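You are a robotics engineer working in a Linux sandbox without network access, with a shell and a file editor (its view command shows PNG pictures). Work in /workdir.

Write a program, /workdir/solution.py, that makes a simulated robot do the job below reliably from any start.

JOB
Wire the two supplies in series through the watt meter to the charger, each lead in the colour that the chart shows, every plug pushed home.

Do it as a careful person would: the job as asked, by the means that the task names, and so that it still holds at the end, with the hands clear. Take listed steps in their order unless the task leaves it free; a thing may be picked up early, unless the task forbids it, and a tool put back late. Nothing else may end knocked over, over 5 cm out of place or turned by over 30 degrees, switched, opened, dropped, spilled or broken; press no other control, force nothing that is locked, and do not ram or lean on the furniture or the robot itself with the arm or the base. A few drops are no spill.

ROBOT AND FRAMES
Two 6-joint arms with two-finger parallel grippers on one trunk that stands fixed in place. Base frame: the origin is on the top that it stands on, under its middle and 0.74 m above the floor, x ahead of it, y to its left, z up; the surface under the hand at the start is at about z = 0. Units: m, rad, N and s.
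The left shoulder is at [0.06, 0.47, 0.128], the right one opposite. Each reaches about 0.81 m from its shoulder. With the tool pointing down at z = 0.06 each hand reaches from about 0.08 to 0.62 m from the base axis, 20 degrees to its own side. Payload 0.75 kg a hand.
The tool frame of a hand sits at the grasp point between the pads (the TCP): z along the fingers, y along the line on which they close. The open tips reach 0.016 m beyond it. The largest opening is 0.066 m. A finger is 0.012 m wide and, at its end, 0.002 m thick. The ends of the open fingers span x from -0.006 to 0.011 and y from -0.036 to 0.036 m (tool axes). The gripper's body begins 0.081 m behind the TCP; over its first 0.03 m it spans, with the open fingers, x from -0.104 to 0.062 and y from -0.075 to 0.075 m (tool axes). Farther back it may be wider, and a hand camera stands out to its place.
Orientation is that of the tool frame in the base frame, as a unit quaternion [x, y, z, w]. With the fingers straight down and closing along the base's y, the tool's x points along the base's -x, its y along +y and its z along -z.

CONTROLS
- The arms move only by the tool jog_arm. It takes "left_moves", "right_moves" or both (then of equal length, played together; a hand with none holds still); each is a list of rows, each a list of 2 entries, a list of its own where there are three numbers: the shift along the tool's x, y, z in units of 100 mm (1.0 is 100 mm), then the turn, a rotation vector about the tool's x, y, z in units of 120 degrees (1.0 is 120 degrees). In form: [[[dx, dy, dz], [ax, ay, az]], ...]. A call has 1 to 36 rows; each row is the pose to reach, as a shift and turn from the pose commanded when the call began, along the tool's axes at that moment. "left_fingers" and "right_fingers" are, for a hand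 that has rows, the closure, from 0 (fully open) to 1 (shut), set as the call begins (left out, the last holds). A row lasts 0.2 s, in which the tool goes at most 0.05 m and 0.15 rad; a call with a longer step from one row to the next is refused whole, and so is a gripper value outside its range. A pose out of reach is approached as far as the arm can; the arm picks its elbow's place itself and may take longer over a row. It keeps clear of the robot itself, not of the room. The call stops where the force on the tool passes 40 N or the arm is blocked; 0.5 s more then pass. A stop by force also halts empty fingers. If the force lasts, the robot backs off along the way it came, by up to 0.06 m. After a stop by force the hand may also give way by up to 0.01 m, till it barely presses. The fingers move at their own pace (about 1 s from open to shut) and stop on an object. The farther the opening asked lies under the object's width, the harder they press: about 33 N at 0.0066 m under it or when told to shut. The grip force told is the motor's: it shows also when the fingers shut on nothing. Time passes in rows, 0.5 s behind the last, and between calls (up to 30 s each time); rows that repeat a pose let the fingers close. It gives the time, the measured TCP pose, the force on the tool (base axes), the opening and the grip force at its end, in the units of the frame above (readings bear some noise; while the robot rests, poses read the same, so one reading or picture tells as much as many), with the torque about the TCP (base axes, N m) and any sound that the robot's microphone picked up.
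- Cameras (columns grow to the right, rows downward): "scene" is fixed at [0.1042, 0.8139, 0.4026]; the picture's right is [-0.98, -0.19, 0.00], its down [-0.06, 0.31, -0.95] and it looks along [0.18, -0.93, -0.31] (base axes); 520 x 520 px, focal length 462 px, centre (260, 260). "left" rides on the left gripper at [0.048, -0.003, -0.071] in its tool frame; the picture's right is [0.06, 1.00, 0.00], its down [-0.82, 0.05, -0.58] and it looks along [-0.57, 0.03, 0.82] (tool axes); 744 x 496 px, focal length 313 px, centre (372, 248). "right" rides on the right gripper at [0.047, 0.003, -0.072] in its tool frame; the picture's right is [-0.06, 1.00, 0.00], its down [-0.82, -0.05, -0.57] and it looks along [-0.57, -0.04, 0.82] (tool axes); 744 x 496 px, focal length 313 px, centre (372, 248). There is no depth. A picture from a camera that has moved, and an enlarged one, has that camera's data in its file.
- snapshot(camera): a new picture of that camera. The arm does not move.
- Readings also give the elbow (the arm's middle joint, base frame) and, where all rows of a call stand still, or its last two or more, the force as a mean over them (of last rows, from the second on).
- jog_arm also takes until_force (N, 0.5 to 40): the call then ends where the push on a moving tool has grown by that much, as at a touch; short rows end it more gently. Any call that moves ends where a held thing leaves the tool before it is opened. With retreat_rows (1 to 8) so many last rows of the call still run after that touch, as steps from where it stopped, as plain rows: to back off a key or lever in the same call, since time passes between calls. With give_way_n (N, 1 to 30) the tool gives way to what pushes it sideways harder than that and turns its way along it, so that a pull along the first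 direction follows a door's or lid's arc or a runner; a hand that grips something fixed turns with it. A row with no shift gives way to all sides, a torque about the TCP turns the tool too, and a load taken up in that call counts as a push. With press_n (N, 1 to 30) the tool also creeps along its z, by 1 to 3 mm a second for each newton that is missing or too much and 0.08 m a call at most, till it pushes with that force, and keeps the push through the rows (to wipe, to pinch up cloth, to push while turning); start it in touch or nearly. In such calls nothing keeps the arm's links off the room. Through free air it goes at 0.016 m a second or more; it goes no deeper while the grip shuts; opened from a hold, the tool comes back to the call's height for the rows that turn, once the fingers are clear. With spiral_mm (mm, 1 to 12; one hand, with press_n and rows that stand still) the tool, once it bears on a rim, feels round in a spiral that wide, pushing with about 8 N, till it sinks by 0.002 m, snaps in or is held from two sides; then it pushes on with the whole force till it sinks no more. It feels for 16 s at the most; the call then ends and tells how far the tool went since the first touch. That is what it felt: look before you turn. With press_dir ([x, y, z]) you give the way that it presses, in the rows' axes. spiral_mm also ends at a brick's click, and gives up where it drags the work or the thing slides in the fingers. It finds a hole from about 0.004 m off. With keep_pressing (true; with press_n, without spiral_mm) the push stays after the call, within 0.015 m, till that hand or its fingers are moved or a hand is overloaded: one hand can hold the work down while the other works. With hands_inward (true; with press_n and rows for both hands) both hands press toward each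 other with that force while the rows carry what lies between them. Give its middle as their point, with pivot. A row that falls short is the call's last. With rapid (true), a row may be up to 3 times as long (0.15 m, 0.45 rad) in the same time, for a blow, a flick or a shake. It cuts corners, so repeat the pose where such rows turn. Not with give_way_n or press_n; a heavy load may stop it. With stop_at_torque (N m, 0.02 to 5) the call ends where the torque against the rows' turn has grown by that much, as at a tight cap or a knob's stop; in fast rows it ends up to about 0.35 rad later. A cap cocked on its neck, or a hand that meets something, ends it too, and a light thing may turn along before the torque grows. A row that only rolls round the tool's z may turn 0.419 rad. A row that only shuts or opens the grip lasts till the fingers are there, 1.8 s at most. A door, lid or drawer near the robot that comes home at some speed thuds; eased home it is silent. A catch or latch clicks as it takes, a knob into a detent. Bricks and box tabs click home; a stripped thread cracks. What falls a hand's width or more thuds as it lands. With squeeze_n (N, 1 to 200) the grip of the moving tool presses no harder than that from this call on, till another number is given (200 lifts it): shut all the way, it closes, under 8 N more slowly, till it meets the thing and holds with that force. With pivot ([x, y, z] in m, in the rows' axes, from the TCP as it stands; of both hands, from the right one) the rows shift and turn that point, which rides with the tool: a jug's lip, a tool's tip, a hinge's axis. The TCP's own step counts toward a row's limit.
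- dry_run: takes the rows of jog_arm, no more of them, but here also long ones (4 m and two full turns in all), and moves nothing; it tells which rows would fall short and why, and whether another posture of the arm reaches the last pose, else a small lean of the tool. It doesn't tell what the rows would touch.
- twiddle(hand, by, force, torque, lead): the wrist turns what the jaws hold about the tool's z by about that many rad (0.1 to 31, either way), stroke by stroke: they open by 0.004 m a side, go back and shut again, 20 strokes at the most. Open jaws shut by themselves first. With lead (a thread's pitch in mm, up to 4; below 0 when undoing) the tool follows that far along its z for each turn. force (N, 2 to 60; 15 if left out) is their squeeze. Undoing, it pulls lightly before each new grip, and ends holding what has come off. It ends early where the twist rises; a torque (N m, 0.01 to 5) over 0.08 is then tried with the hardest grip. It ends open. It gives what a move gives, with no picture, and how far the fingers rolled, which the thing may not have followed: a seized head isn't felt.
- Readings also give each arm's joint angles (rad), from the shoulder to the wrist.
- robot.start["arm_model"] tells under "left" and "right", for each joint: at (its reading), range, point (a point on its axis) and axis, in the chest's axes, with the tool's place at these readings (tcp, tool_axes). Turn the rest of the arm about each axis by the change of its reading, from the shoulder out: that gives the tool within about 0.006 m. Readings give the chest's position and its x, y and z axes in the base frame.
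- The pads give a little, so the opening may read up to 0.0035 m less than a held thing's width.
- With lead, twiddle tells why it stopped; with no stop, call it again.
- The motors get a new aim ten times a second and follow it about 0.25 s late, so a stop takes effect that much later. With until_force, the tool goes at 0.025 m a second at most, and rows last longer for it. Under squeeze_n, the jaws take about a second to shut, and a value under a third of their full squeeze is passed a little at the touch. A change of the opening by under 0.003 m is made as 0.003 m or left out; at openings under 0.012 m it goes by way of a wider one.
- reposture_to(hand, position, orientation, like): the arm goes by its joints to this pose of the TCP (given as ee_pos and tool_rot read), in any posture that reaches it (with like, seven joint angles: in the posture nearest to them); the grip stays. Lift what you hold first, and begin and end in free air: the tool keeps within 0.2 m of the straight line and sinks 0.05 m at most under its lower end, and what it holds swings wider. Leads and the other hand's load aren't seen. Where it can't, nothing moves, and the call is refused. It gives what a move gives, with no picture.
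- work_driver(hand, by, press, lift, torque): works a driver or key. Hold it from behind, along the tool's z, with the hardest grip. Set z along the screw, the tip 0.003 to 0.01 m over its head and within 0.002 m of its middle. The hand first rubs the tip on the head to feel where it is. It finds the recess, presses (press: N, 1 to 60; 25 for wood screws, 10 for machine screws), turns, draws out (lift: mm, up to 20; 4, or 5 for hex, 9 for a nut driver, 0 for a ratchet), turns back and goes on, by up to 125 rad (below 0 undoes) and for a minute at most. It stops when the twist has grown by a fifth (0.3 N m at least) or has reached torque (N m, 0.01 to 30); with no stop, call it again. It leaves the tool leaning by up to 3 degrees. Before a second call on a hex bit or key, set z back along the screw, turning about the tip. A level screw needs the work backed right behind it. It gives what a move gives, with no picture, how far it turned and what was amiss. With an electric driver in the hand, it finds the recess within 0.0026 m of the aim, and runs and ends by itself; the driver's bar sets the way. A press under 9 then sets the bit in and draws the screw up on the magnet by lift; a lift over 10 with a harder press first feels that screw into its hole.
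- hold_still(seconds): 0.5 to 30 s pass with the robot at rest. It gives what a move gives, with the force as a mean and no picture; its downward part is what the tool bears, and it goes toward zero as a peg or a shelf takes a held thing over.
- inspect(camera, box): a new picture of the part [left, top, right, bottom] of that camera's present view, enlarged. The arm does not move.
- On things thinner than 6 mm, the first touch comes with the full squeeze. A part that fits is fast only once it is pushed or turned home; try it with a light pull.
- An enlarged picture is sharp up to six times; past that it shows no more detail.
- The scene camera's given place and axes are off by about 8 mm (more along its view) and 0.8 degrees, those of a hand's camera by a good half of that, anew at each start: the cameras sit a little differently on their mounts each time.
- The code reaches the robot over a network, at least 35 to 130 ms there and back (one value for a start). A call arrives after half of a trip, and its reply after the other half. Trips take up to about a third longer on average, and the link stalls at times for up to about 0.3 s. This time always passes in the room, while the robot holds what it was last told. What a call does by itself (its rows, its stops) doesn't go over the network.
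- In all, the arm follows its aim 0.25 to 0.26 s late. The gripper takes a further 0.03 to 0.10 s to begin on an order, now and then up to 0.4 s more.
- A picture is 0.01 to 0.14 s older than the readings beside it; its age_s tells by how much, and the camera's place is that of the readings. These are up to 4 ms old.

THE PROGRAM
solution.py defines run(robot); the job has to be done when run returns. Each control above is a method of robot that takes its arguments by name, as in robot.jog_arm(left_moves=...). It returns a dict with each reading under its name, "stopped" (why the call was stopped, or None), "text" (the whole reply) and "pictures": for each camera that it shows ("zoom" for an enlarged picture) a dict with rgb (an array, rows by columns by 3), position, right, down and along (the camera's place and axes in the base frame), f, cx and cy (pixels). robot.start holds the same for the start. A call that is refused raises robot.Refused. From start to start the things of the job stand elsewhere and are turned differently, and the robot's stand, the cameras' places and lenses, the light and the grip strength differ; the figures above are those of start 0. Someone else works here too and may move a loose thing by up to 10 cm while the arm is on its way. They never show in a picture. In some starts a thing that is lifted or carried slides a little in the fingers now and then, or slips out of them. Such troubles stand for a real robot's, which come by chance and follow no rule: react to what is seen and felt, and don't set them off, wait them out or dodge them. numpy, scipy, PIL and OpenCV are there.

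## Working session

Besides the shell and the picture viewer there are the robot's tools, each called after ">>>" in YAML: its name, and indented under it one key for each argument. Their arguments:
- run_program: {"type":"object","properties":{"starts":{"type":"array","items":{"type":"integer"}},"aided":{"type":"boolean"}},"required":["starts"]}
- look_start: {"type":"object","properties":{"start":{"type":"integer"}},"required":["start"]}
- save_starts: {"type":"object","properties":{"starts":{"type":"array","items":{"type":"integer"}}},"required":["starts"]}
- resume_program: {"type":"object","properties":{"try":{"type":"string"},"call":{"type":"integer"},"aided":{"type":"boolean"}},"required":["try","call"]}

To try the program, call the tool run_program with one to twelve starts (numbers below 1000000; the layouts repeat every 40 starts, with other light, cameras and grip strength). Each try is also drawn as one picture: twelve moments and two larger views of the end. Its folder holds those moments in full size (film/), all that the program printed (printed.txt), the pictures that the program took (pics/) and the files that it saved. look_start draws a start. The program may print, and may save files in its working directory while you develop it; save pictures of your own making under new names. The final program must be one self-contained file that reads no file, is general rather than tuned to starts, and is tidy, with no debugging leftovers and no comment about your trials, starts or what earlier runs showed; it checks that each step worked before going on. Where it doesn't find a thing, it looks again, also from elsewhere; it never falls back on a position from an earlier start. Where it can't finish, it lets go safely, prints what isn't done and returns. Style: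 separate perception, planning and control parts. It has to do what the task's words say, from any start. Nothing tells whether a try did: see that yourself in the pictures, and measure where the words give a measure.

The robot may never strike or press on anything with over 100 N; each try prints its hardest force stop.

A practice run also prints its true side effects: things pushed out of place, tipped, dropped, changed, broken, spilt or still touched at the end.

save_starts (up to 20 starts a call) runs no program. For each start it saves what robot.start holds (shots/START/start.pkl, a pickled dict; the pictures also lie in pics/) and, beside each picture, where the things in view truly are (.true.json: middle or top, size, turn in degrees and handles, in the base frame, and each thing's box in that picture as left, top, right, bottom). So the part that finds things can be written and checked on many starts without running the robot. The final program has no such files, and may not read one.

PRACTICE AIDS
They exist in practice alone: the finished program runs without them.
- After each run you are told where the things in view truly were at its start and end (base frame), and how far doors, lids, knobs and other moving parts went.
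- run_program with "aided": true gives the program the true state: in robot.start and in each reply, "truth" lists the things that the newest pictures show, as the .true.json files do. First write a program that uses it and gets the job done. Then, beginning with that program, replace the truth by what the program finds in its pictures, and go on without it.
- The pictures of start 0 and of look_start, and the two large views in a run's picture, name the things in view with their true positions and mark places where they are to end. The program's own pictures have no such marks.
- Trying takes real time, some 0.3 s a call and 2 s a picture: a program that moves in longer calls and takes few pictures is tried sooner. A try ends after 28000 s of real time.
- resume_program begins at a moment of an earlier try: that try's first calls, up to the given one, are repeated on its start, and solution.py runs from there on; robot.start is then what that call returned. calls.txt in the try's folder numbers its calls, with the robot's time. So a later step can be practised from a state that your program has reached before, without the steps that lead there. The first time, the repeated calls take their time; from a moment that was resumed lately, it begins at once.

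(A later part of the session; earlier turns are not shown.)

```bash
cd /workdir && cat src/a_head.py src/h_bench.py src/g_mat.py
```

```text
"""Wire two supplies in series through a watt meter to a charger with five banana leads.

The file has four parts: the known shapes of the things, perception, planning and control.
Lengths are in metres and angles in radians. The rig's frame has its origin on the bench under
the middle of the front panel, x into the panel, y to the left and z up. A plug's frame has its
origin where the pin leaves the body, x along the pin and z up.
"""
import functools
import itertools
from dataclasses import dataclass, field

import cv2
import numpy as np
from scipy import ndimage
from scipy.spatial.distance import cdist
from scipy.spatial.transform import Rotation

# ======================================================================================
# Known shapes
# ======================================================================================

MM = 0.001
DEG = np.pi / 180

# Socket name: (place along the panel, brightness of the panel between disc and white rim).
SOCKETS = {
    "supply 1 -": (0.2625, 0.7), "supply 1 +": (0.2225, 0.7),
    "supply 2 -": (0.1675, 0.7), "supply 2 +": (0.1275, 0.7),
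    "meter in -": (0.0638, 0.2), "meter in +": (0.0238, 0.2),
    "meter out -": (-0.0280, 0.2), "meter out +": (-0.0680, 0.2),
    "charger -": (-0.1520, 0.03), "charger +": (-0.1920, 0.03),
}
# The chart's links: the two sockets of each, the left one first, and its lead's colour.
LINKS = {
    ("supply 1 -", "meter in -"): "black", ("supply 1 +", "supply 2 -"): "yellow",
    ("supply 2 +", "meter in +"): "red", ("meter out -", "charger -"): "black",
    ("meter out +", "charger +"): "red",
}
SOCKET_HEIGHT = 0.042
RIM_RADIUS, RIM_WIDTH = 9.2 * MM, 0.9 * MM
RIG_HALF_WIDTH, BOX_HALF_WIDTH, RIG_DEPTH, RIG_HEIGHT = 0.2975, 0.2855, 0.175, 0.086
# Bare places on the front edge of the boxes' tops: (place along the panel, height).
RIG_TOPS = [(0.147, 0.077)] + [(y, 0.081) for y in (0.06, 0.03, 0.0, -0.03, -0.06)] + [(-0.16, 0.084), (-0.22, 0.084)]

BODY_LENGTH, BODY_HALF, BODY_ROUND = 30 * MM, 6.45 * MM, 3.0 * MM
PIN_LENGTH, PIN_RADIUS, PIN_ROUND = 16.9 * MM, 1.92 * MM, 0.8 * MM
BOOT_LENGTH, BOOT_RADII = 8.2 * MM, (4.5 * MM, 2.9 * MM)
CABLE_RADIUS, CABLE_LENGTH = 2.1 * MM, 0.29
TRACED_LENGTH = 0.295

SIDES = ("left", "right")
JOINTS = [0, 1, 3, 4, 5, 6]  # The six joints that turn, among the seven that are read.
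FULL_OPENING = 0.066
FINGERTIP = np.array([0.0095, 0.0, 0.016])  # The shut fingers' corner nearest the camera, in the tool's frame.


def socket_point(name):
    """Middle of a socket's mouth in the rig's frame."""
    return np.array([0.0, SOCKETS[name][0], SOCKET_HEIGHT])


SOCKET_POINTS = np.array([socket_point(name) for name in SOCKETS])


# ======================================================================================
# Geometry
# ======================================================================================

def rotation(vector):
    return Rotation.from_rotvec(vector).as_matrix()


def rotation_vector(matrix):
    return Rotation.from_matrix(matrix).as_rotvec()


def unit(vectors):
    vectors = np.asarray(vectors, float)
    return vectors / np.maximum(np.linalg.norm(vectors, axis=-1, keepdims=True), 1e-12)


def wrap(angle):
    return (angle + np.pi) % (2 * np.pi) - np.pi


class Pose:
    """A rigid placement. `pose(points)` maps points from its frame to the parent's."""

    def __init__(self, p=(0, 0, 0), R=None):
        self.p = np.array(p, float)
        self.R = np.eye(3) if R is None else np.array(R, float)

    @staticmethod
    def flat(x, y, yaw, z=0.0):
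        return Pose([x, y, z], rotation([0, 0, yaw]))

    def __call__(self, points):
        return np.asarray(points, float) @ self.R.T + self.p

    def __matmul__(self, other):
        return Pose(self(other.p), self.R @ other.R)

    @property
    def inverse(self):
        return Pose(-self.R.T @ self.p, self.R.T)

    @property
    def yaw(self):
        return float(np.arctan2(self.R[1, 0], self.R[0, 0]))

    def moved(self, twist):
        """Shifted by twist[:3] and turned about its own origin by twist[3:], in parent axes."""
        return Pose(self.p + twist[:3], rotation(twist[3:]) @ self.R)

    def shifted(self, shift):
        return Pose(self.p + shift, self.R)

    def twist_from(self, other):
        return np.r_[self.p - other.p, rotation_vector(self.R @ other.R.T)]


def hand_axes(yaw, pitch, roll=0.0):
    """A tool that points down, tipped forward by `pitch` and sideways by `roll`, facing `yaw`."""
    return Rotation.from_euler("ZXY", [yaw, roll, np.pi - pitch]).as_matrix()


class Bench:
    """What lies where, from maps of the mat and from the record of the sockets that are filled.

    `leads` gives for each link the plugs of the lead that it has or is to get, the loose ones first.
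    `misread` are plugs of earlier maps, each with what a close look found instead, which may be None.
    """

    def __init__(self, maps, rig, links, filled, misread):
        self.maps, self.rig, self.misread = maps, rig, misread
        self.seated = {name: Plug(colour, rig @ Pose(socket_point(name)), 1.0, socket=name)
                       for link, colour in links.items() for name in link if name in filled}
        self.leads = {link: [self.seated[name] for name in link if name in filled] for link in links}
        self.loose, self.cables, self.sure = [], {}, True
        for colour in COLOURS:
            open_links = [link for link in links if links[link] == colour and not filled.issuperset(link)]
            begun = {plug: link for link in open_links for plug in self.leads[link]}
            plugs = self.best_plugs(colour, 2 * len(open_links) - len(begun))
            self.loose += plugs
            self.sure &= len(plugs) + len(begun) == 2 * len(open_links) and all(plug.score > 0.7 for plug in plugs)
            fresh = [link for link in open_links if filled.isdisjoint(link)]
            leads = self.pair_up(list(begun) + plugs) if len(open_links) > 1 else [list(begun) + plugs]
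            for lead in sorted(filter(None, leads), key=lambda lead: -np.mean([plug.middle[1] for plug in lead])):
                self.leads[begun[lead[0]] if lead[0].socket else fresh.pop(0)] = lead[::-1]

    def best_plugs(self, colour, count):
        """The likeliest loose plugs of a colour, each taken from the map that shows it best."""
        sightings = []
        for mat in self.maps if count else []:
            for plug in find_plugs(mat, colour):
                plug.score -= 0.6 * np.clip(1 - mat.bare_share(plug.middle) / 0.35, 0, 1)
                plug.score -= 0.3 * np.linalg.norm(plug.middle[:2] - mat.eye[:2])
                for mapped, found in self.misread:
                    if mapped.colour == colour and np.linalg.norm(plug.middle - mapped.middle) < 0.012:
                        if found is None:
                            plug.score -= 0.2
                        elif plug.opposes(found):
                            plug.pose = plug.pose @ END_FOR_END
                if plug.score > 0.5 and not any(
                        other.colour == colour and np.linalg.norm(plug.middle[:2] - mat.apparent(other.middle)) < 0.018
                        for other in self.seated.values()):
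                    sightings.append(plug)
        plugs = []
        for plug in sorted(sightings, key=lambda plug: -plug.score):
            distance, same = min(((np.linalg.norm(plug.middle - other.middle), other) for other in plugs
                                  if plug.mat not in other.sightings), key=lambda entry: entry[0], default=(1.0, None))
            if distance > 0.026:
                plugs.append(same := plug)
            same.sightings[plug.mat] = plug
        return plugs[:count]

    @staticmethod
    def traces(mat, plug, others):
        """The best ways in a map from a plug to each of the others, and last to anywhere."""
        first, *ends = (one.sightings.get(mat, one) for one in [plug] + others)
        ends = [np.r_[mat.apparent(end.tail), end.pose.yaw] for end in ends] + [None]
        return trace_cable(mat, plug.colour, mat.apparent(first.tail), first.pose.yaw + np.pi, ends)

    def cable_costs(self, plug, others):
        """For each of the others, how unlikely it is that one cable joins it to this plug."""
        costs = np.full(len(others), 12.0)
        for mat in self.maps:
            if mat.shows(plug.tail):
                costs = np.minimum(costs, [cost for cost, _ in self.traces(mat, plug, others)[:-1]])
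        return costs + [10 * np.linalg.norm(other.tail - plug.tail) for other in others]

    def pair_up(self, plugs):
        """Sort the four plugs of one colour, or those of them that were found, into their two leads."""
        costs = {}
        for first, plug in enumerate(plugs[:-1]):
            for second, cost in enumerate(self.cable_costs(plug, plugs[first + 1:]), first + 1):
                costs[first, second] = cost + 100 * bool(plugs[second].socket)
        pairings = [((0, 1), (2, 3)), ((0, 2), (1, 3)), ((0, 3), (1, 2))]
        totals = [sum(costs.get(pair, 8.0) for pair in pairs) for pairs in pairings]
        note("pairings", plugs and plugs[0].colour, np.array(totals))
        self.sure &= sorted(totals)[1] > min(totals) + 3
        return [[plugs[index] for index in pair if index < len(plugs)] for pair in pairings[np.argmin(totals)]]

    def cable_in(self, mat, plug):
        """How badly a map shows a plug's cable, and points on it. Near a seated plug it is off the mat."""
        if (mat, plug) not in self.cables:
            mates = [other for lead in self.leads.values() if plug in lead for other in lead if other is not plug]
            *joined, (loose_cost, loose_way) = self.traces(mat, plug, mates)
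            cost, way = min(joined + [(loose_cost + 6, loose_way)], key=lambda trace: trace[0])
            lengths = np.arange(len(way)) * CABLE_STEP
            from_socket = np.min([lengths[::order] + (0 if end.socket else 1)
                                  for end, order in zip([plug] + mates, (1, -1))], 0)
            heights = np.interp(from_socket, [0.02, 0.15], [SOCKET_HEIGHT, CABLE_RADIUS])
            self.cables[mat, plug] = cost, mat.lifted(way, heights)
        return self.cables[mat, plug]

    def cable(self, plug, preferred):
        """Points on a plug's cable from its tail on, by the preferred map unless another shows it better."""
        maps = [mat for mat in self.maps if mat.shows(plug.tail)] or [preferred]
        best = min(maps, key=lambda mat: self.cable_in(mat, plug)[0] - 2 * (mat is preferred))
        return self.cable_in(best, plug)[1]

    def anchored(self, plug):
        """Points on the seated plugs and on their cables, as seen with this plug, short of its own tail."""
        points = [np.zeros((0, 3))] + [other.pose(np.outer(np.linspace(0, -0.04, 9), [1, 0, 0])) for other in self.seated.values()]
        for lead in self.leads.values():
            if lead and lead[-1].socket and np.linalg.norm(lead[-1].middle - plug.middle) < CABLE_LENGTH:
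                points.append(self.cable(lead[-1], plug.mat)[:-12 if plug in lead else None])
        return np.vstack(points)

    def loops_over(self, plug):
        """The cables of the finished links that lie over a loose plug's own cable."""
        mat, loops = plug.mat, []
        for lead in self.leads.values():
            if lead and lead[0].socket and len(lead) == 2 and np.linalg.norm(lead[0].middle - plug.middle) < CABLE_LENGTH:
                loop, own = self.cable(lead[0], mat), mat.apparent(self.cable(plug, mat))
                own = np.vstack([own, (own[1:] + own[:-1]) / 2])
                crossing = own[cdist(own, mat.apparent(loop)).min(1) < 5 * MM]
                if len(crossing) and (lead[0].colour == plug.colour or mat.sample(mat.share(plug.colour), crossing).min() < 0.5):
                    loops.append(loop)
        return loops

    def map_over(self, point):
        return min(self.maps, key=lambda mat: np.linalg.norm(mat.eye[:2] - point[:2]))


def cable_from_close(view, rig, colour, place):
    """A cable's exact place, looked for across its expected one. None if it isn't there."""
    mat = MatMap([view], rig, place.p, (0.06, 0.06))
    offsets = np.arange(-12, 13) * MM
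    lines = place(np.stack(np.meshgrid(np.linspace(-0.01, 0.01, 5), offsets, [0.0]), -1)[:, :, 0])
    shares = ndimage.uniform_filter1d(mat.sample(mat.share(colour), lines[..., :2]).mean(1), 3) - 10 * np.abs(offsets)
    return place @ Pose([0, offsets[shares.argmax()], 0]) if shares.max() > 0.4 else None


def plug_from_close(view, rig, plug, reach):
    """A loose plug's exact pose from a picture taken near by. None if it isn't within `reach`."""
    def best_fit(guesses):
        fixes = []
        for guess in guesses:
            spread = plug_covariance(guess, [6 * MM, 6 * MM, 2.5 * MM], [12 * DEG, 6 * DEG, 12 * DEG])
            fixes.append(fit_plug(view, plug.colour, guess, guess, spread, spans=(4, 3, 2, 1, 0.6, 0.5)))
        note("close fits", [fix and np.round([fix.body, fix.front, fix.pin], 2).tolist() for fix in fixes])
        return max(filter(None, fixes), key=lambda fix: fix.score, default=None)

    near = find_plugs(MatMap([view], rig, plug.middle, (0.06, 0.06)), plug.colour) if reach > 6 * MM else []
    best = best_fit(view.camera.inverse @ other.pose for other in [plug] + near
                    if np.linalg.norm(other.middle - plug.middle) < reach)
    if best and best.pin < 0.6:
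        best = best_fit([best.pose, best.pose @ END_FOR_END])
    if best is None or best.score < 0.6:
        return None
    found = Plug(plug.colour, view.camera @ best.pose, best.score)
    return found if np.linalg.norm(found.middle - plug.middle) < reach + 5 * MM else None


def plug_in_hand(view, colour, held):
    """The pose of a held plug in the tool's frame, starting from where it last was. None if unseen."""
    best, about = None, Pose([-BODY_LENGTH / 2, 0, 0])
    for count, (slide, tilt) in enumerate(((0, 0), (0, 0), (-5, 0), (5, 0), (0, -15), (0, 15), (-10, 0), (0, -30), (0, 30))):
        guess = view.mount.inverse @ held @ about @ Pose([slide * MM, 0, 0], rotation([0, tilt * DEG, 0])) @ about.inverse
        spread = plug_covariance(guess, [4 * MM, 1.5 * MM, 3 * MM], [3 * DEG, 8 * DEG, 2 * DEG])
        fix = fit_plug(view, colour, guess, guess, spread, spans=(3, 2, 1, 0.6, 0.5) if count else (1, 0.6, 0.5))
        if fix and (best is None or fix.score > best.score + 0.03):
            best = fix
        if count and best and best.score > 1.3:
            break
    note("in hand", best and np.round([best.body, best.front, best.pin], 2).tolist())
    return view.mount @ best.pose if best and best.score > 0.5 else None


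def plug_gap(view, camera, name, colour):
    """How far a plug in a socket stands off the panel. None if no such plug is seen there.

    `camera` is the view's pose in the rig's frame.
    """
    fixes = []
    for gap in (0, 5 * MM, 10 * MM):
        guess = camera.inverse @ Pose(socket_point(name) - [gap, 0, 0])
        spread = plug_covariance(guess, [4 * MM, 0.6 * MM, 0.3 * MM], [2 * DEG, 0.7 * DEG, 1.5 * DEG])
        fixes.append(fit_plug(view, colour, guess, guess, spread, spans=(3, 2, 1, 0.6)))
    best = max(filter(None, fixes), key=lambda fix: fix.body, default=None)
    note("gap", name, colour, best and (round(best.body, 2), round(-(camera @ best.pose).p[0] / MM, 1)))
    return -(camera @ best.pose).p[0] if best and best.body > 0.3 else None


# ======================================================================================
# Perception: plugs and cables on the mat
# ======================================================================================

COLOURS = ("black", "red", "yellow")
# What the leads' colours look like, relative to the mat's.
RED_ON_MAT, YELLOW_ON_MAT = np.array([1.45, 0.33, 0.30]), np.array([1.55, 1.12, 0.32])
CABLE_STEP = 5 * MM
ROBOT_FEET = [((0.0, 0.0), 0.052), ((0.06, 0.47), 0.112), ((0.06, -0.47), 0.112)]


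def behind_rig(rig, eye, points):
    """Which points on the bench lie under the rig or are hidden by it."""
    eye, points = rig.inverse(eye), rig.inverse(points)
    hidden = np.zeros(points.shape[:-1], bool)
    for height, half_width in [(0.0, RIG_HALF_WIDTH), (0.016, RIG_HALF_WIDTH)] + [(z, BOX_HALF_WIDTH) for z in (0.03, 0.05, 0.075)]:
        crossing = points + (eye - points) * ((height - points[..., 2:]) / (eye[2] - points[..., 2:]))
        hidden |= (crossing[..., 0] > -0.004) & (np.abs(crossing[..., 1]) < half_width + 0.002)
    return hidden


def colour_shares(image, seen):
    """How much of each place black, red and yellow cover, with the mat as the reference."""
    coarse, known = image[::4, ::4], seen[::4, ::4]
    blueness = coarse[..., 2] / (coarse[..., 0] + 10)
    mat = np.median(coarse[known & (blueness >= np.percentile(blueness[known], 45))], 0)
    bare, red, yellow = np.moveaxis(image / mat @ np.linalg.inv([np.ones(3), RED_ON_MAT, YELLOW_ON_MAT]), -1, 0)
    total = np.maximum(bare + red + yellow, 0.05)
    level = np.where(seen, cv2.blur(total, (3, 3)), 0).astype(np.float32)
    light = np.clip(cv2.morphologyEx(level, cv2.MORPH_CLOSE, cv2.getStructuringElement(cv2.MORPH_ELLIPSE, (27, 27))), 0.62, 1.1)
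    vivid = (np.maximum(red, 0) + np.maximum(yellow, 0)) / total
    black = np.clip((0.8 - total / light) / 0.22, 0, 1) * np.clip(2.6 - 4 * vivid, 0, 1)
    shares = np.stack([black] + [(part - 0.04) / np.maximum(total, 0.6 * light) / 0.8 for part in (red, yellow)])
    return (np.clip(shares, 0, 1) * seen).astype(np.float32)


class MatMap:
    """The mat seen from above, a millimetre to a cell, put together from views of one place."""

    def __init__(self, views, rig, middle, half_size):
        self.origin = np.subtract(middle[:2], half_size)
        self.side, self.eye = views[0].side, views[0].camera.p
        x, y = np.meshgrid(*(np.arange(round(2 * half / MM)) * MM for half in half_size), indexing="ij")
        points = np.stack([x + self.origin[0], y + self.origin[1], np.full_like(x, BODY_HALF)], -1)
        clear = np.all([np.hypot(points[..., 0] - a, points[..., 1] - b) > r for (a, b), r in ROBOT_FEET], 0)
        self.shares, self.seen = np.zeros((3, *x.shape), np.float32), np.zeros(x.shape, bool)
        for view in views:
            local = view.camera.inverse(points)
            pixels = view.project(local)
            seen = clear & view.shows(pixels) & past_fingers(view, local) & ~behind_rig(rig, view.camera.p, points)
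            if seen[::4, ::4].sum() > 50:
                self.shares = np.maximum(self.shares, colour_shares(view.sample(pixels), seen))
                self.seen |= seen

    def sample(self, layer, points):
        """A layer's values at an array of (x, y) places; zero outside the map."""
        cells = ((np.reshape(points, (-1, points.shape[-2], 2)) - self.origin) / MM)[..., ::-1].astype(np.float32)
        return cv2.remap(layer.astype(np.float32, copy=False), cells, None, cv2.INTER_LINEAR).reshape(points.shape[:-1])

    def share(self, colour):
        return self.shares[COLOURS.index(colour)]

    def bridged(self, colour):
        """A colour's share, continued under the cables of other colours that cross it."""
        own = self.share(colour)
        closed = cv2.morphologyEx(own, cv2.MORPH_CLOSE, cv2.getStructuringElement(cv2.MORPH_ELLIPSE, (11, 11)))
        return np.maximum(own, np.minimum(0.9 * closed, self.shares.sum(0)))

    def apparent(self, points):
        """Where points above the mat appear in the map."""
        return (self.eye + (points - self.eye) * (self.eye[2] - BODY_HALF) / (self.eye[2] - points[..., 2:]))[..., :2]

    def shows(self, point):
        return self.sample(self.seen, self.apparent(point)[None])[0] > 0.5

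    def lifted(self, places, heights):
        """The points at these heights that appear at these places of the map."""
        shares = (self.eye[2] - heights) / (self.eye[2] - BODY_HALF)
        return np.column_stack([self.eye[:2] + (places - self.eye[:2]) * shares[:, None], heights])

    def clutter(self, pose, points, but=None):
        """How much of these places of a frame cables and plugs cover, one colour left out if asked."""
        places = pose.p[:2] + points @ pose.R[:2, :2].T
        shares = np.max([self.sample(self.share(colour), places) for colour in COLOURS if colour != but], 0)
        return np.clip(2 * shares - 0.8, 0, 1).mean()

    def bare_share(self, point):
        """How much of what is seen round a point is bare mat."""
        around = point[:2] + np.mgrid[-30:31:3, -30:31:3].reshape(2, -1).T * MM
        bare = self.sample(self.seen & (self.shares.sum(0) < 0.2), around)
        return bare.sum() / max(self.sample(self.seen, around).sum(), 1.0)


@dataclass(eq=False)
class Plug:
    """A plug and its pose in the base frame, how well it was seen, and in which map or socket.

    The maps differ by some millimetres, so its sightings in the others are kept as well.
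    """
    colour: str
    pose: Pose
    score: float
    mat: MatMap = None
    socket: str = None
    sightings: dict = field(default_factory=dict)

    @property
    def middle(self):
        return self.pose([-BODY_LENGTH / 2, 0, 0])

    @property
    def tail(self):
        return self.pose([-BODY_LENGTH - BOOT_LENGTH - 2 * MM, 0, 0])

    def opposes(self, other):
        return self.pose.R[:, 0] @ other.pose.R[:, 0] < -0.5


def patch(along, across):
    """Points (x, y) of a plug's frame, from lists in millimetres; both sides of its axis."""
    return np.array([(x, side * y) for x in along for y in across for side in (-1, 1)]) * MM


PLUG_PATCHES = {
    "flanks": patch(np.linspace(-26, -4, 9), [4.3]), "spine": patch(np.linspace(-27, -3, 9), [1.5]),
    "left": np.abs(patch(np.linspace(-27, -3, 7), [9.5])) * [-1, 1], "right": np.abs(patch(np.linspace(-27, -3, 7), [9.5])) * [-1, -1],
    "shoulders": patch([4, 7], [5.0]), "hips": patch([-36, -39], [6.5]),
    "boot": patch([-32, -35], [1.5]), "cable": patch([-40, -43, -46], [0.3]),
    "pin": patch([5, 8, 11, 14], [0.3]), "beside pin": patch([7, 11, 15], [5.0]), "beyond": patch([22, 25, 28], [0.3]),
}


def plug_scores(mat, layer, places, yaws):
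    """How much like a plug a layer of the map looks, at rows of places and yaws."""
    turns = np.stack([np.cos(yaws), np.sin(yaws), -np.sin(yaws), np.cos(yaws)], -1).reshape(-1, 2, 2)

    def mean(values, name):
        return mat.sample(values, places[:, None] + PLUG_PATCHES[name] @ turns).mean(1)

    own = {name: mean(layer, name) for name in PLUG_PATCHES}
    body = 0.65 * own["flanks"] + 0.35 * own["spine"]
    edges = 0.2 * (own["left"] + own["right"]) + 0.25 * own["shoulders"] + 0.2 * own["hips"]
    brass = np.clip(3 * (mean(mat.share("yellow"), "pin") - mean(mat.share("yellow"), "beside pin")), 0, 1)
    ends = 0.15 * own["boot"] + 0.1 * own["cable"] + 0.1 * brass - 0.1 * own["beyond"] - 0.1 * own["pin"]
    return body - edges + ends * body


def find_plugs(mat, colour):
    """Things of one colour that look like plugs, the best first."""
    layer = mat.bridged(colour)
    cells = np.argwhere(((cv2.blur(layer, (7, 7)) > 0.6) & (cv2.blur(layer, (41, 41)) < 0.62))[::2, ::2])[:6000] * 2
    if not len(cells):
        return []
    yaws = np.arange(0, 360, 15) * DEG
    middles = mat.origin + cells * MM
    fronts = BODY_LENGTH / 2 * np.column_stack([np.cos(yaws), np.sin(yaws)])
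    scores = np.array([plug_scores(mat, layer, middles + front, np.full(len(cells), yaw)) for yaw, front in zip(yaws, fronts)])
    best, turn = scores.max(0), scores.argmax(0)
    plugs = []
    while best.max() > 0.45 and len(plugs) < 10:
        guess = np.r_[middles[best.argmax()], yaws[turn[best.argmax()]]]
        for reach in (1.0, 0.5, 0.25):
            trials = guess + reach * np.array(list(itertools.product([-2 * MM, 0, 2 * MM], [-2 * MM, 0, 2 * MM], [-0.12, 0, 0.12])))
            fronts = BODY_LENGTH / 2 * np.column_stack([np.cos(trials[:, 2]), np.sin(trials[:, 2])])
            scores = plug_scores(mat, layer, trials[:, :2] + fronts, trials[:, 2])
            guess, front = trials[scores.argmax()], fronts[scores.argmax()]
        plugs.append(Plug(colour, Pose.flat(*(guess[:2] + front), guess[2], BODY_HALF), float(scores.max()), mat))
        local = (middles - guess[:2]) @ plugs[-1].pose.R[:2, :2]
        best[(np.abs(local[:, 0]) < 0.026) & (np.abs(local[:, 1]) < 0.009)] = 0
        best[best.argmax()] *= np.linalg.norm(middles[best.argmax()] - guess[:2]) > 0.008
    return plugs


def trace_cable(mat, colour, start, heading, ends):
    """Follow a cable from `start` by a beam search.

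    Each of the `ends` is (x, y, heading on arrival), or None for anywhere. Returns for each the cost
    of the best way there, which is about the centimetres of it that no cable is seen on, and that way.
    """
    step = CABLE_STEP
    layer = mat.share(colour)
    hidden = np.maximum(np.delete(mat.shares, COLOURS.index(colour), 0).max(0), ~mat.seen)
    bends = np.array([-0.6, -0.36, -0.2, -0.08, 0, 0.08, 0.2, 0.36, 0.6])
    ways = (start + np.array([-3, -1.5, 0, 1.5, 3])[:, None] * MM * [-np.sin(heading), np.cos(heading)])[:, None]
    headings, costs = np.full(len(ways), heading), np.zeros(len(ways))
    results = [(np.inf, None)] * len(ends)
    for count in range(1, int(1.25 * CABLE_LENGTH / step)):
        turned = (headings[:, None] + bends).ravel()
        ahead = np.column_stack([np.cos(turned), np.sin(turned)])
        places = np.repeat(ways[:, -1], len(bends), 0) + step * ahead
        side = ahead[:, ::-1] * [-5.5 * MM, 5.5 * MM]
        probes = np.stack([places, places - step / 2 * ahead, places + side, places - side], 1)
        values = mat.sample(layer, probes)
        on_cable = np.clip(1.7 * values[:, :2].mean(1) - 0.8 * values[:, 2:].min(1), 0, 1)
        on_cable = np.maximum(on_cable, 0.55 * mat.sample(hidden, probes[:, :2]).mean(1))
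        totals = (costs[:, None] + 2.5 * bends ** 2).ravel() + 0.5 * (1 - on_cable)
        order = np.argsort(totals)
        cells = np.column_stack([places[order] / (2.5 * MM), wrap(turned[order]) / 0.2]).round().astype(int)
        keep = order[np.sort(np.unique(cells @ [1_000_000, 100, 1], return_index=True)[1])[:900]]
        ways = np.concatenate([ways[keep // len(bends)], places[keep, None]], 1)
        headings, costs = turned[keep], totals[keep]
        length_cost = (max(abs(count * step - TRACED_LENGTH) - 0.015, 0) / 0.02) ** 2 * 0.5
        for index, end in enumerate(ends):
            arrivals = costs + length_cost
            if end is not None:
                arrivals += ((ways[:, -1] - end[:2]) ** 2).sum(1) / (8 * MM) ** 2 + 2 * wrap(headings - end[2]) ** 2
            if arrivals.min() < results[index][0]:
                results[index] = (arrivals.min(), ways[arrivals.argmin()])
    return results
```

```bash
cd /workdir && cat src/m_arm.py src/n_insertion.py; cat dev.py sol_dev.py
```

```text
# ======================================================================================
# Control: one arm and its hand
# ======================================================================================

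JOINT_STIFFNESS = np.array([105.0, 265.0, 225.0, 92.0, 92.0, 10.0])
JOINT_FRICTION = np.array([5.5, 9.5, 7.5, 3.5, 3.5, 5.0]) * 1e-3
SNAG_TORQUES = np.array([3.0, 4.0, 5.0, 1.2, 4.5, 1.0])  # More than the joints' friction can account for.
HOLDING = 0.5 * MM  # Fingers that shut farther than this hold nothing.


class Setback(Exception):
    """A step didn't work; the job goes on with a new look at the bench."""


class Link:
    """The robot's controls. Keeps the newest readings and commands, and counts the snaps heard."""

    def __init__(self, robot):
        self.robot, self.start, self.reading, self.snaps = robot, robot.start, robot.start, 0
        self.commands = {side: self.pose(side) for side in SIDES}

    def pose(self, side):
        return Pose(self.reading[f"{side}_ee_pos"], Rotation.from_quat(self.reading[f"{side}_tool_rot"]).as_matrix())

    def call(self, control, **arguments):
        try:
            reply = getattr(self.robot, control)(**arguments)
        except self.robot.Refused as refusal:
            raise Setback(f"{control} was refused: {refusal}") from refusal
        self.snaps += any(sound in str(reply.get("heard")) for sound in ("snap", "click"))
        if "left_ee_pos" in reply:
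            self.reading = reply
        if reply.get("stopped"):
            self.commands = {side: self.pose(side) for side in SIDES}
        return reply


class Arm:
    """Moves one arm. Poses and angles are those that its motors read.

    Each joint trails its command by a droop plus a friction band. Both are learnt as the arm
    moves and are commanded on top.
    """

    def __init__(self, robot, side, chain):
        self.robot, self.side, self.chain = robot, side, chain
        self.lag = np.column_stack([np.zeros(6), JOINT_FRICTION])
        self.lag_covariance = np.array([np.diag([4e-3, 0.3 * band]) ** 2 for band in JOINT_FRICTION])

    def told(self, name):
        return self.robot.reading[f"{self.side}_{name}"]

    @property
    def pose(self):
        return self.robot.pose(self.side)

    @property
    def command(self):
        return self.robot.commands[self.side]

    @property
    def angles(self):
        return self.angles_at(self.pose)

    @property
    def strained(self):
        torques = np.r_[self.told("wrist_force"), self.told("ft_torque")] @ self.chain.jacobian(self.angles, self.pose.p)
        return bool(np.any(np.abs(torques) > SNAG_TORQUES))

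    def angles_at(self, pose):
        counted = np.array(self.told("joint angles"))[JOINTS]
        exact = self.chain.inverse(pose, counted)
        return counted if exact is None else exact

    def jog(self, poses, opening=None, **options):
        """Play commanded poses as rows. False if the robot stopped short of the last."""
        for first in range(0, len(poses), 36):
            batch = poses[first:first + 36]
            steps = [self.command.inverse @ pose for pose in batch]
            options[f"{self.side}_moves"] = [
                [(step.p / 0.1).tolist(), (rotation_vector(step.R) / (120 * DEG)).tolist()] for step in steps]
            if opening is not None:
                options[f"{self.side}_fingers"] = float(np.clip(1 - opening / FULL_OPENING, 0, 1))
            reply = self.robot.call("jog_arm", **options)
            if reply["stopped"]:
                return False
            if "out of reach" in reply["text"]:
                note("SHORT", self.pose.p * 1000)
                self.robot.commands[self.side] = self.pose
                return False
            self.robot.commands[self.side] = batch[-1]
        return True

    def grip(self, opening):
        self.jog([self.command] * 3, opening)

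    def line(self, start, end, speed):
        """Joint angles, one set a row, that take the tool along a straight line."""
        first, last = self.chain.forward(start), self.chain.forward(end)
        turn = max(np.linalg.norm(last.twist_from(first)[3:]), abs((end - start)[5] - (end - start)[0]))
        count = int(max(1, np.ceil(np.linalg.norm(last.p - first.p) / speed), np.ceil(turn / 0.125)))
        rows = []
        for share in np.arange(1, count + 1) / count:
            blend = start + (end - start) * share
            straight = self.chain.inverse(Pose(first.p + (last.p - first.p) * share, self.chain.forward(blend).R), blend)
            rows.append(straight if self.chain.allows(straight, 0.03) else blend)
        return rows

    def follow(self, rows, opening=None, **options):
        """Command rows of joint angles, splitting any step that is too long for one row."""
        poses = [self.command]
        for pose in map(self.chain.forward, rows):
            start, twist = poses[-1], pose.twist_from(poses[-1])
            count = int(max(np.linalg.norm(twist[:3]) / 0.048, np.linalg.norm(twist[3:]) / 0.144)) + 1
            poses += [start.moved(twist * k / count) for k in range(1, count + 1)]
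        return self.jog(poses[1:], opening, **options)

    def move(self, stops, speed, opening=None):
        """Go through a list of joint angles along straight lines. False if it fell short."""
        rows = [self.angles]
        for stop in stops:
            rows += self.line(rows[-1], stop, speed)
        droop, band = self.lag.T
        ways, pushed = np.zeros(6), []
        for before, after in zip(rows, rows[1:]):
            ways = np.where(np.abs(after - before) > min(1.5e-3, 0.03 / len(rows)), np.sign(after - before), ways)
            pushed.append(after + droop + band * ways)
        if not self.follow(pushed + [pushed[-1]] * 2 + [rows[-1] + droop], opening):
            return False
        self.learn_lag(pushed[-1] - self.angles, ways, rows[-1] - rows[0])
        return True

    def run_up(self, goal, travel, lag):
        """Back off and come to joint angles with every joint sliding the way of `travel`.

        Returns the lag that the joints end with, which the next run should be given.
        """
        ways = np.where(travel < 0, -1.0, 1.0)
        start = goal + lag - ways * np.maximum(np.abs(travel), 4e-3)
        rows = [start - 2 * self.lag[:, 1] * ways] * 3 + list(np.linspace(start, goal + lag, 5)) + [goal + lag] * 2
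        if not self.follow(rows):
            raise Setback(f"the {self.side} arm was stopped")
        return self.angles_at(self.command) - self.angles

    def push(self, goal, lag, point, *forces, speed=0.006):
        """Bear on something at a point of the tool, with one force or wrench after the other, in base axes."""
        levers = self.chain.jacobian(goal, self.chain.forward(goal)(point))[:len(forces[0])]
        aims = goal + lag + np.array(forces) @ levers / JOINT_STIFFNESS
        count = 2 + int(np.linalg.norm(self.chain.forward(aims[0]).p - self.command.p) / speed)
        return self.follow([*np.linspace(self.angles_at(self.command), aims[0], count + 1)[1:-1], *aims, aims[-1], aims[-1]])

    def relax(self):
        """Stay in place without bearing on anything."""
        self.push(self.angles, self.lag[:, 0], np.zeros(3), np.zeros(3))

    def learn_lag(self, lags, ways, travel):
        """One Kalman step for each joint's droop and friction band."""
        for joint, (lag, covariance) in enumerate(zip(self.lag, self.lag_covariance)):
            covariance += np.diag([0.006, 0.001]) ** 2 * min(np.abs(travel).max(), 0.5) + np.eye(2) * 2e-4 ** 2
            if ways[joint]:
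                row = np.array([1.0, ways[joint]])
                gain = covariance @ row / (row @ covariance @ row + 1.5e-3 ** 2)
                lag += gain * np.clip(lags[joint] - row @ lag, -0.012, 0.012)
                covariance -= np.outer(gain, row @ covariance)
            lag[1] = np.clip(lag[1], 0.0, 2.5 * JOINT_FRICTION[joint])


class Hand:
    """An arm with its fingers and camera. Poses are true ones, as far as the calibration knows."""

    def __init__(self, robot, side, calibration):
        self.robot, self.side, self.calibration = robot, side, calibration
        self.sign = 1 if side == "left" else -1
        self.arm = Arm(robot, side, calibration.chains[side])
        self.lens = View(robot.start["pictures"][side])
        self.mount = self.told_mount = self.arm.pose.inverse @ self.lens.read
        self.home = self.arm.angles

    @property
    def pose(self):
        return self.calibration.tool(self.side, self.arm.angles)

    @property
    def opening(self):
        return self.arm.told("opening")

    @property
    def parked(self):
        return self.arm.pose.p[2] > 0.3

    def posture(self, pose):
        """Joint angles that put the tool at a pose. None if it is out of reach."""
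        if room_from_robot(pose.p) < 0:
            return None
        seed = self.home.copy()
        seed[5] += self.sign * (pose @ Pose(R=hand_axes(0, 0))).yaw
        angles = self.calibration.angles(self.side, pose, seed)
        if angles is not None:
            angles[5] = wrap(angles[5])
        return angles if self.arm.chain.allows(angles) else None

    def near(self, point):
        """Whether a point is close enough to the shoulder to be worth trying."""
        return np.linalg.norm(point[:2] - self.arm.chain.points[0, :2]) < 0.7

    def reaches(self, *poses):
        return all(self.posture(pose) is not None for pose in poses)

    def needed(self, pose):
        angles = self.posture(pose)
        if angles is None:
            raise Setback(f"a pose is out of the {self.side} arm's reach")
        return angles

    def go(self, *poses, speed=0.04, opening=None):
        """Move through poses; the last has to be reached."""
        stops = [self.posture(pose) for pose in poses[:-1]] + [self.needed(poses[-1])]
        if not self.arm.move([stop for stop in stops if stop is not None], speed, opening):
            raise Setback(f"the {self.side} arm was stopped")

    def carry(self, pose):
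        """Take what the hand holds to a pose, bit by bit. If it snags, go back to the start."""
        start, first, last = self.pose, self.arm.angles, self.needed(pose)
        stops = self.arm.line(first, last, 0.006)
        for stop in stops[:-2][3::4] + [last]:
            moved = self.arm.move([stop], 0.013)
            if self.opening < HOLDING or (not moved and "left the tool" in self.robot.reading["text"]):
                raise Setback("the lead slipped out of the hand")
            if not moved or self.arm.strained:
                note("snag", np.round(self.arm.told("wrist_force")), self.pose.p * 1000)
                self.go(start, speed=0.015)
                raise Setback("the lead snagged")

    def behind_camera(self, place, axes):
        """The tool's pose, with these axes, that has the camera at this place."""
        return Pose(place - axes @ self.told_mount.p, axes)

    def look(self, points=None):
        """A picture, enlarged to the part that holds these points if any are given."""
        if points is None:
            picture = self.robot.call("snapshot", camera=self.side)["pictures"][self.side]
        else:
            size = np.array(self.lens.rgb.shape[1::-1])
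            pixels = np.clip(self.lens.project((self.pose @ self.mount).inverse(points)), 0, size)
            half = np.maximum(np.ptp(pixels, axis=0) / 2, 50)
            middle = np.clip((pixels.min(0) + pixels.max(0)) / 2, half, size - half)
            box = np.round(np.r_[middle - half, middle + half]).astype(int).tolist()
            picture = self.robot.call("inspect", camera=self.side, box=box)["pictures"]["zoom"]
        view = View(picture)
        view.side, view.opening = self.side, self.opening
        view.angles = self.arm.angles_at(view.read @ self.told_mount.inverse)
        return self.placed(view)

    def placed(self, view):
        """The view with its camera's true pose by the present calibration."""
        view.mount = self.mount
        view.camera = self.calibration.tool(self.side, view.angles) @ self.mount
        return view


# ======================================================================================
# Control: one plug into one socket
# ======================================================================================

ENTERED = 5.5 * MM  # From this depth on, a pin is past its socket's funnel.
CLASPED = 9.0 * MM  # From this depth on, the socket holds the plug by itself.
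# Wrenches that rock a plug in its socket, in the rig's axes.
ROCKINGS = ([0, 0, 6, 0, 0, 0], [0, 4, 0, 0, 0, 0], [0, 0, 0, 0, 0, 0.4], [0, 0, 0, 0, 0.4, 0])


class Insertion:
    """A held plug on the axis of a socket. `mouth` is the tool's pose with the pin's tip in the mouth."""

    def __init__(self, hand, axes, tip, mouth):
        self.hand, self.axes, self.tip, self.mouth = hand, axes, tip, mouth
        self.snaps_before = hand.robot.snaps
        self.travel = self.angles_for([4 * MM, 0, 0]) - self.angles_for([-4 * MM, 0, 0])
        self.lags = [hand.arm.lag[:, 0] + hand.arm.lag[:, 1] * np.sign(self.travel)]

    @property
    def place(self):
        """The pin's tip from the socket's mouth, in the rig's axes."""
        return (self.hand.pose(self.tip) - self.mouth(self.tip)) @ self.axes

    @property
    def depth(self):
        return self.place[0]

    @property
    def snapped(self):
        return self.hand.robot.snaps > self.snaps_before

    @property
    def at_end(self):
        """Whether the plug has snapped in, or the hand has gone too far to push on."""
        return self.snapped or self.depth > PIN_LENGTH + 6 * MM

    @property
    def lag(self):
        return np.mean(self.lags[-3:], 0)

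    def angles_for(self, place):
        return self.hand.needed(self.mouth.shifted(self.axes @ place))

    def come_to(self, place):
        self.lags.append(self.hand.arm.run_up(self.angles_for(place), self.travel, self.lag))
        note("come", (self.place - place) * 1000)

    def push(self, force, place, speed=0.006):
        went_on = self.hand.arm.push(self.angles_for(place), self.lag, self.tip, force * self.axes[:, 0], speed=speed)
        note("push", force, self.place * 1000, np.round(self.hand.arm.told("wrist_force")), self.hand.robot.snaps, went_on)
        return went_on

    def press(self, force):
        """Push along the axis. A push near the robot's force limit has to be brisk to come about."""
        return self.push(force, [self.depth + 1 * MM, 0, 0], 0.006 if force < 38 else 0.024)

    def rock(self, force, rocking):
        """Push along the axis and rock the plug to and fro once, which frees a pin that sticks."""
        swing = np.sin(np.r_[0, 0, np.linspace(0, 2 * np.pi, 7)])
        wrenches = (np.outer(swing, rocking) + [force, 0, 0, 0, 0, 0]) @ np.kron(np.eye(2), self.axes.T)
        went_on = self.hand.arm.push(self.angles_for([self.depth + 1 * MM, 0, 0]), self.lag, self.tip, *wrenches)
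        note("push", "%g-rock" % force, self.place * 1000, np.round(self.hand.arm.told("wrist_force")), self.hand.robot.snaps, went_on)

    def sound(self, sight_line):
        """Touch the panel above the hole. A picture tells the socket's direction; this tells how far it is."""
        self.come_to([-4 * MM, 0, 6 * MM])
        self.push(5, [0, 0, 6 * MM])
        if abs(self.depth) > 3.5 * MM:
            return False
        self.mouth = self.mouth.shifted(sight_line * self.depth / (sight_line @ self.axes[:, 0]))
        return True

    def wiggle(self, force, sideways):
        """Bear on the funnel and push sideways all round, so that the pin slips to its middle."""
        turn = np.arctan2(-self.place[2], -self.place[1]) + np.r_[0, np.linspace(0, 2 * np.pi, 11)]
        forces = [[force, sideways * np.cos(angle), sideways * np.sin(angle)] for angle in turn] + [[force, 0, 0]]
        lag = (self.lag + self.hand.arm.lag[:, 0]) / 2
        self.hand.arm.push(self.angles_for([self.depth + 1 * MM, 0, 0]), lag, self.tip, *forces @ self.axes.T)
        note("push", "w%d" % sideways, self.place * 1000)

    def enter(self):
        """Slide the pin into the hole with little force. False if it is caught at the mouth."""
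        for _ in range(3):
            self.come_to([-1.5 * MM, 0, 0])
            if np.linalg.norm(self.place[1:]) < 0.9 * MM:
                break
        self.push(4, [2 * MM, 0, 0])
        for force, sideways in ((8, 2), (9, 4), (10, 6), (11, 7)):
            if self.depth < ENTERED:
                self.wiggle(force, sideways)
        return self.depth > ENTERED

    def back_out(self):
        """Draw the pin straight out, to a little before the panel."""
        self.hand.arm.relax()
        for force in (0, 6, 12, 18, 24, 30):
            if self.depth > -3 * MM:
                self.hand.arm.push(self.angles_for([-8 * MM, 0, 0]), self.hand.arm.lag[:, 0], self.tip, -force * self.axes[:, 0])
        self.hand.arm.relax()
import glob,pickle,json,sys,time,os
for _f in sorted(glob.glob('/workdir/src/*.py')): exec(compile(open(_f).read(),_f,'exec'))
np.set_printoptions(suppress=True,linewidth=200,precision=2)
from m import mont
def views(run):
    out=[]; last=None
    for i,(n,k,r,*c) in enumerate(pickle.load(open(run+'/log.pkl','rb'))):
        if 'left_ee_pos' in r: last=r
        for cam,p in r.get('pictures',{}).items():
            v=View(p); v.hand=k.get('camera',cam); v.kind=n; v.index=i; v.reading=last; v.truth=r.get('truth'); out.append(v)
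    return out
def draw(im,px,col=(0,255,0),s=1):
    for u in np.reshape(px,(-1,2)):
        if np.all(np.abs(u)<5000): cv2.circle(im,tuple(np.round((u+.5)*s*16-8).astype(int).tolist()),12,col,-1,cv2.LINE_AA,4)
def true_plugs(truth):
    out=[]
    for t in truth:
        if 'plug' in t['name']:
            R=rotation([0,0,(t['yaw']+90)*DEG])@rotation([0,(t['tilt']-90)*DEG,0])
            out.append((t['name'].split()[0],Pose(np.array(t['centre'])+R@[0.0106,0,0],R)))
    return out
def show_plug(v,pose,colour,size=300,gain=1.3):
    pts,nrm,tg,found,on=outline_edges(v,pose,colour,0.6*MM); px=v.project(pose(pts))
    c=(px.min(0)+px.max(0))/2; h=(px.max(0)-px.min(0)).max()*0.62; s=size/(2*h)
    M=np.array([[s,0,size/2-s*c[0]],[0,s,size/2-s*c[1]]]); im=cv2.warpAffine((v.rgb[...,::-1]*gain).clip(0,255).astype('u1'),M,(size,size),flags=cv2.INTER_CUBIC)
    draw(im,(px*s+M[:,2])[found]); draw(im,(px*s+M[:,2])[~found],(255,0,255)); return im[::-1,::-1].copy()
class _R: pass
def load_job(run):
    L=pickle.load(open(run+'/log.pkl','rb')); r=_R(); r.start=L[0][2]; job=Job(r)
    st,mounts=pickle.load(open(run+'/cal.pkl','rb')); job.calibration.state=st; job.calibration.covariance=np.eye(27)*1e-3**2
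    H={h.side:h for h in job.hands}
    for s,m in mounts.items(): H[s].mount=Pose(*m)
    vs=[]
    for v in views(run):
        if v.kind=='start' or v.hand=='scene': continue
        h=H[v.hand]; job.robot.reading=v.reading; v.n=v.index; v.side=v.hand; v.opening=h.opening
        v.angles=h.arm.angles_at(v.read@h.told_mount.inverse); vs.append(h.placed(v))
    return job,vs,L
def map_image(m,plugs=(),ways=()):
    b,r,y=m.shares; im=np.where(m.seen[...,None],235,170)*np.ones(3); 
    im=im*(1-np.clip(b+r+y,0,1))[...,None]+r[...,None]*[0,0,230]+y[...,None]*[0,190,220]; im=im.clip(0,255).astype('u1')
    def px(p): return ((np.asarray(p)[...,:2]-m.origin)/MM)[...,::-1]
    for w in ways:
        if w is not None: draw(im,px(w),(0,200,0))
    for p in plugs:
        c=px(p.pose([[0,.008,0],[.017,0,0],[0,-.008,0],[-.03,-.008,0],[-.03,.008,0]])); cv2.polylines(im,[np.round(c).astype(int)],True,(255,80,0),1,cv2.LINE_AA)
    im=im[::-1,::-1].copy()
    for p in plugs:
        c=np.array(im.shape[1::-1])-px(p.pose([.02,0,0])); cv2.putText(im,'%d'%(p.score*100),(int(c[0])-8,int(c[1])),0,.4,(200,0,0),1,cv2.LINE_AA)
    return im

ROBOT=None; JOB=None; NOTES=[]; STATES=[]
def _fmt(a):
    if isinstance(a,np.ndarray): return '['+' '.join('%.1f'%v if abs(a).max()>1.5 else '%.2f'%v for v in a.ravel())+']'
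    if isinstance(a,(float,np.floating)): return '%.4g'%a
    return str(a).replace('np.float64','')
def note(*a,bench=None):
    n=len(ROBOT.log)-1 if ROBOT else 0
    line='%d '%n+' '.join(_fmt(x) for x in a); NOTES.append(line)
    if ROBOT is None: print(line); return
    STATES.append((n,JOB.calibration.state.copy(),JOB.calibration.covariance.copy(),set(JOB.filled)))
    if bench is not None:
        P=bench.loose
        cv2.imwrite('map%03d.png'%n,np.hstack([map_image(m,P,[np.array([m.apparent(p) for p in w]) for (mm,_),(c,w) in bench.cables.items() if mm is m]) for m in bench.maps[:2]]))
def finish():
    open('notes.txt','w').write('\n'.join(NOTES)+'\n')
    pickle.dump((JOB.calibration.state,{h.side:(h.mount.p,h.mount.R) for h in JOB.hands}),open('cal.pkl','wb'))
    pickle.dump(STATES,open('states.pkl','wb'))
    print('filled',len(JOB.filled),'steps',sum('STEP' in l for l in NOTES),'retries',sum('RETRY' in l for l in NOTES),'again',sum('AGAIN' in l for l in NOTES),'setbacks',sum('SETBACK' in l for l in NOTES))
def bench_at(run,n=None):
    job,vs,L=load_job(run); ST=pickle.load(open(run+'/states.pkl','rb')); st=[s for s in ST if n is None or s[0]<=n][-1]
    job.calibration.state=st[1]; H={h.side:h for h in job.hands}
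    V=[H[v.side].placed(v) for v in vs if v.n<=st[0]][-4:]
    maps=[MatMap(V[2*k:2*k+2],job.rig,[0.26,h.sign*0.16],[0.25,0.34]) for k,h in enumerate(job.hands)]
    return job,Bench(maps,job.rig,job.links,st[3],[])
import sys; sys.path.insert(0,'/workdir')
import dev
from rec import Rec
def run(robot):
    robot=Rec(robot); dev.ROBOT=robot
    dev.MOST_STEPS=45
    job=dev.Job(robot); dev.JOB=job
    try:
        print('result',job.run())
    finally:
        robot.save(); dev.finish()
```

```bash
cd /workdir && ls runs | tail -30; ls shots | head -50; cat tmp/q.py | head -40; cat mp.py; cat ed.py; ls runs/031_*/ | head -40
```

```text
021_start121
021_start125
021_start130
021_start134
021_start136
021_start138
021_start141
021_start143
021_start144
021_start146
021_start150
021_start152
022_start150
023_start150
024_start150
025_start146
026_start152
027_start152
028_start0
029_start0
030_start0
031_start161
031_start165
031_start181
031_start186
031_start190
031_start192
032_start204
032_start206
032_start207
0
1
10
11
12
13
14
15
16
17
18
19
2
20
21
22
23
24
25
26
27
28
29
3
30
31
32
33
34
35
36
37
38
39
4
5
6
7
8
9
from dev import *
def commands(L):
    def pose(r,s): return Pose(r[s+'_ee_pos'],Rotation.from_quat(r[s+'_tool_rot']).as_matrix())
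    C={s:pose(L[0][2],s) for s in SIDES}; out=[dict(C)]; M=[dict(C)]; last=L[0][2]
    for n,k,r in L[1:]:
        if 'left_ee_pos' in r: last=r
        if n=='jog_arm':
            for s in SIDES:
                if s+'_moves' in k:
                    a,b=k[s+'_moves'][-1]; C[s]=C[s]@Pose(np.array(a)*.1,rotation(np.array(b)*120*DEG))
            if r['stopped']: C={s:pose(r,s) for s in SIDES}
        out.append(dict(C)); M.append({s:pose(last,s) for s in SIDES})
    return out,M
if __name__=='__main__':
    L=pickle.load(open('runs/020_start53/log.pkl','rb')); C,M=commands(L)
    for i in (260,266,267,268,270,272,277,279,290,300,326,330,338,342,343,346,350,351,352,353,356):
        print(i,*[(C[i][s].twist_from(M[i][s])*np.repeat([1000,1/DEG],3)).round(1) for s in SIDES], np.round(L[i][2].get('right_wrist_force',0)))
"""python3 mp.py RUN n1 n2 ... : maps (both halves) stacked two to a row"""
import cv2,glob,sys,numpy as np
run=glob.glob('runs/'+sys.argv[1])[0]; ims=[]
for n in sys.argv[2:]:
    a=cv2.imread(run+'/map%03d.png'%int(n))[60:440]; l,r=a[:,:680],a[:,680:]
    im=np.hstack([l[:,60:500],r[:,180:620]]); cv2.putText(im,n,(5,25),0,.8,(0,0,0),2); cv2.line(im,(440,0),(440,20),(0,0,0)); ims.append(im)
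if len(ims)%2: ims.append(ims[0]*0)
cv2.imwrite('tmp/a.png',np.vstack([np.hstack(ims[k:k+2]) for k in range(0,len(ims),2)]))
def sub(f,a,b,n=1):
    f='/workdir/src/'+f if '/' not in f else f
    s=open(f).read(); assert s.count(a)>=1,(f,a); open(f,'w').write(s.replace(a,b) if n==0 else s.replace(a,b,n))
runs/031_start161/:
cal.pkl
calls.txt
film
film.png
log.pkl
map039.png
map080.png
map120.png
map166.png
map210.png
map256.png
map294.png
map320.png
map368.png
map386.png
map418.png
map463.png
map479.png
map501.png
map523.png
map566.png
notes.txt
pics
printed.txt
solution.py
states.pkl

runs/031_start165/:
cal.pkl
calls.txt
film
film.png
log.pkl
map039.png
map081.png
map111.png
map160.png
map203.png
map253.png
```

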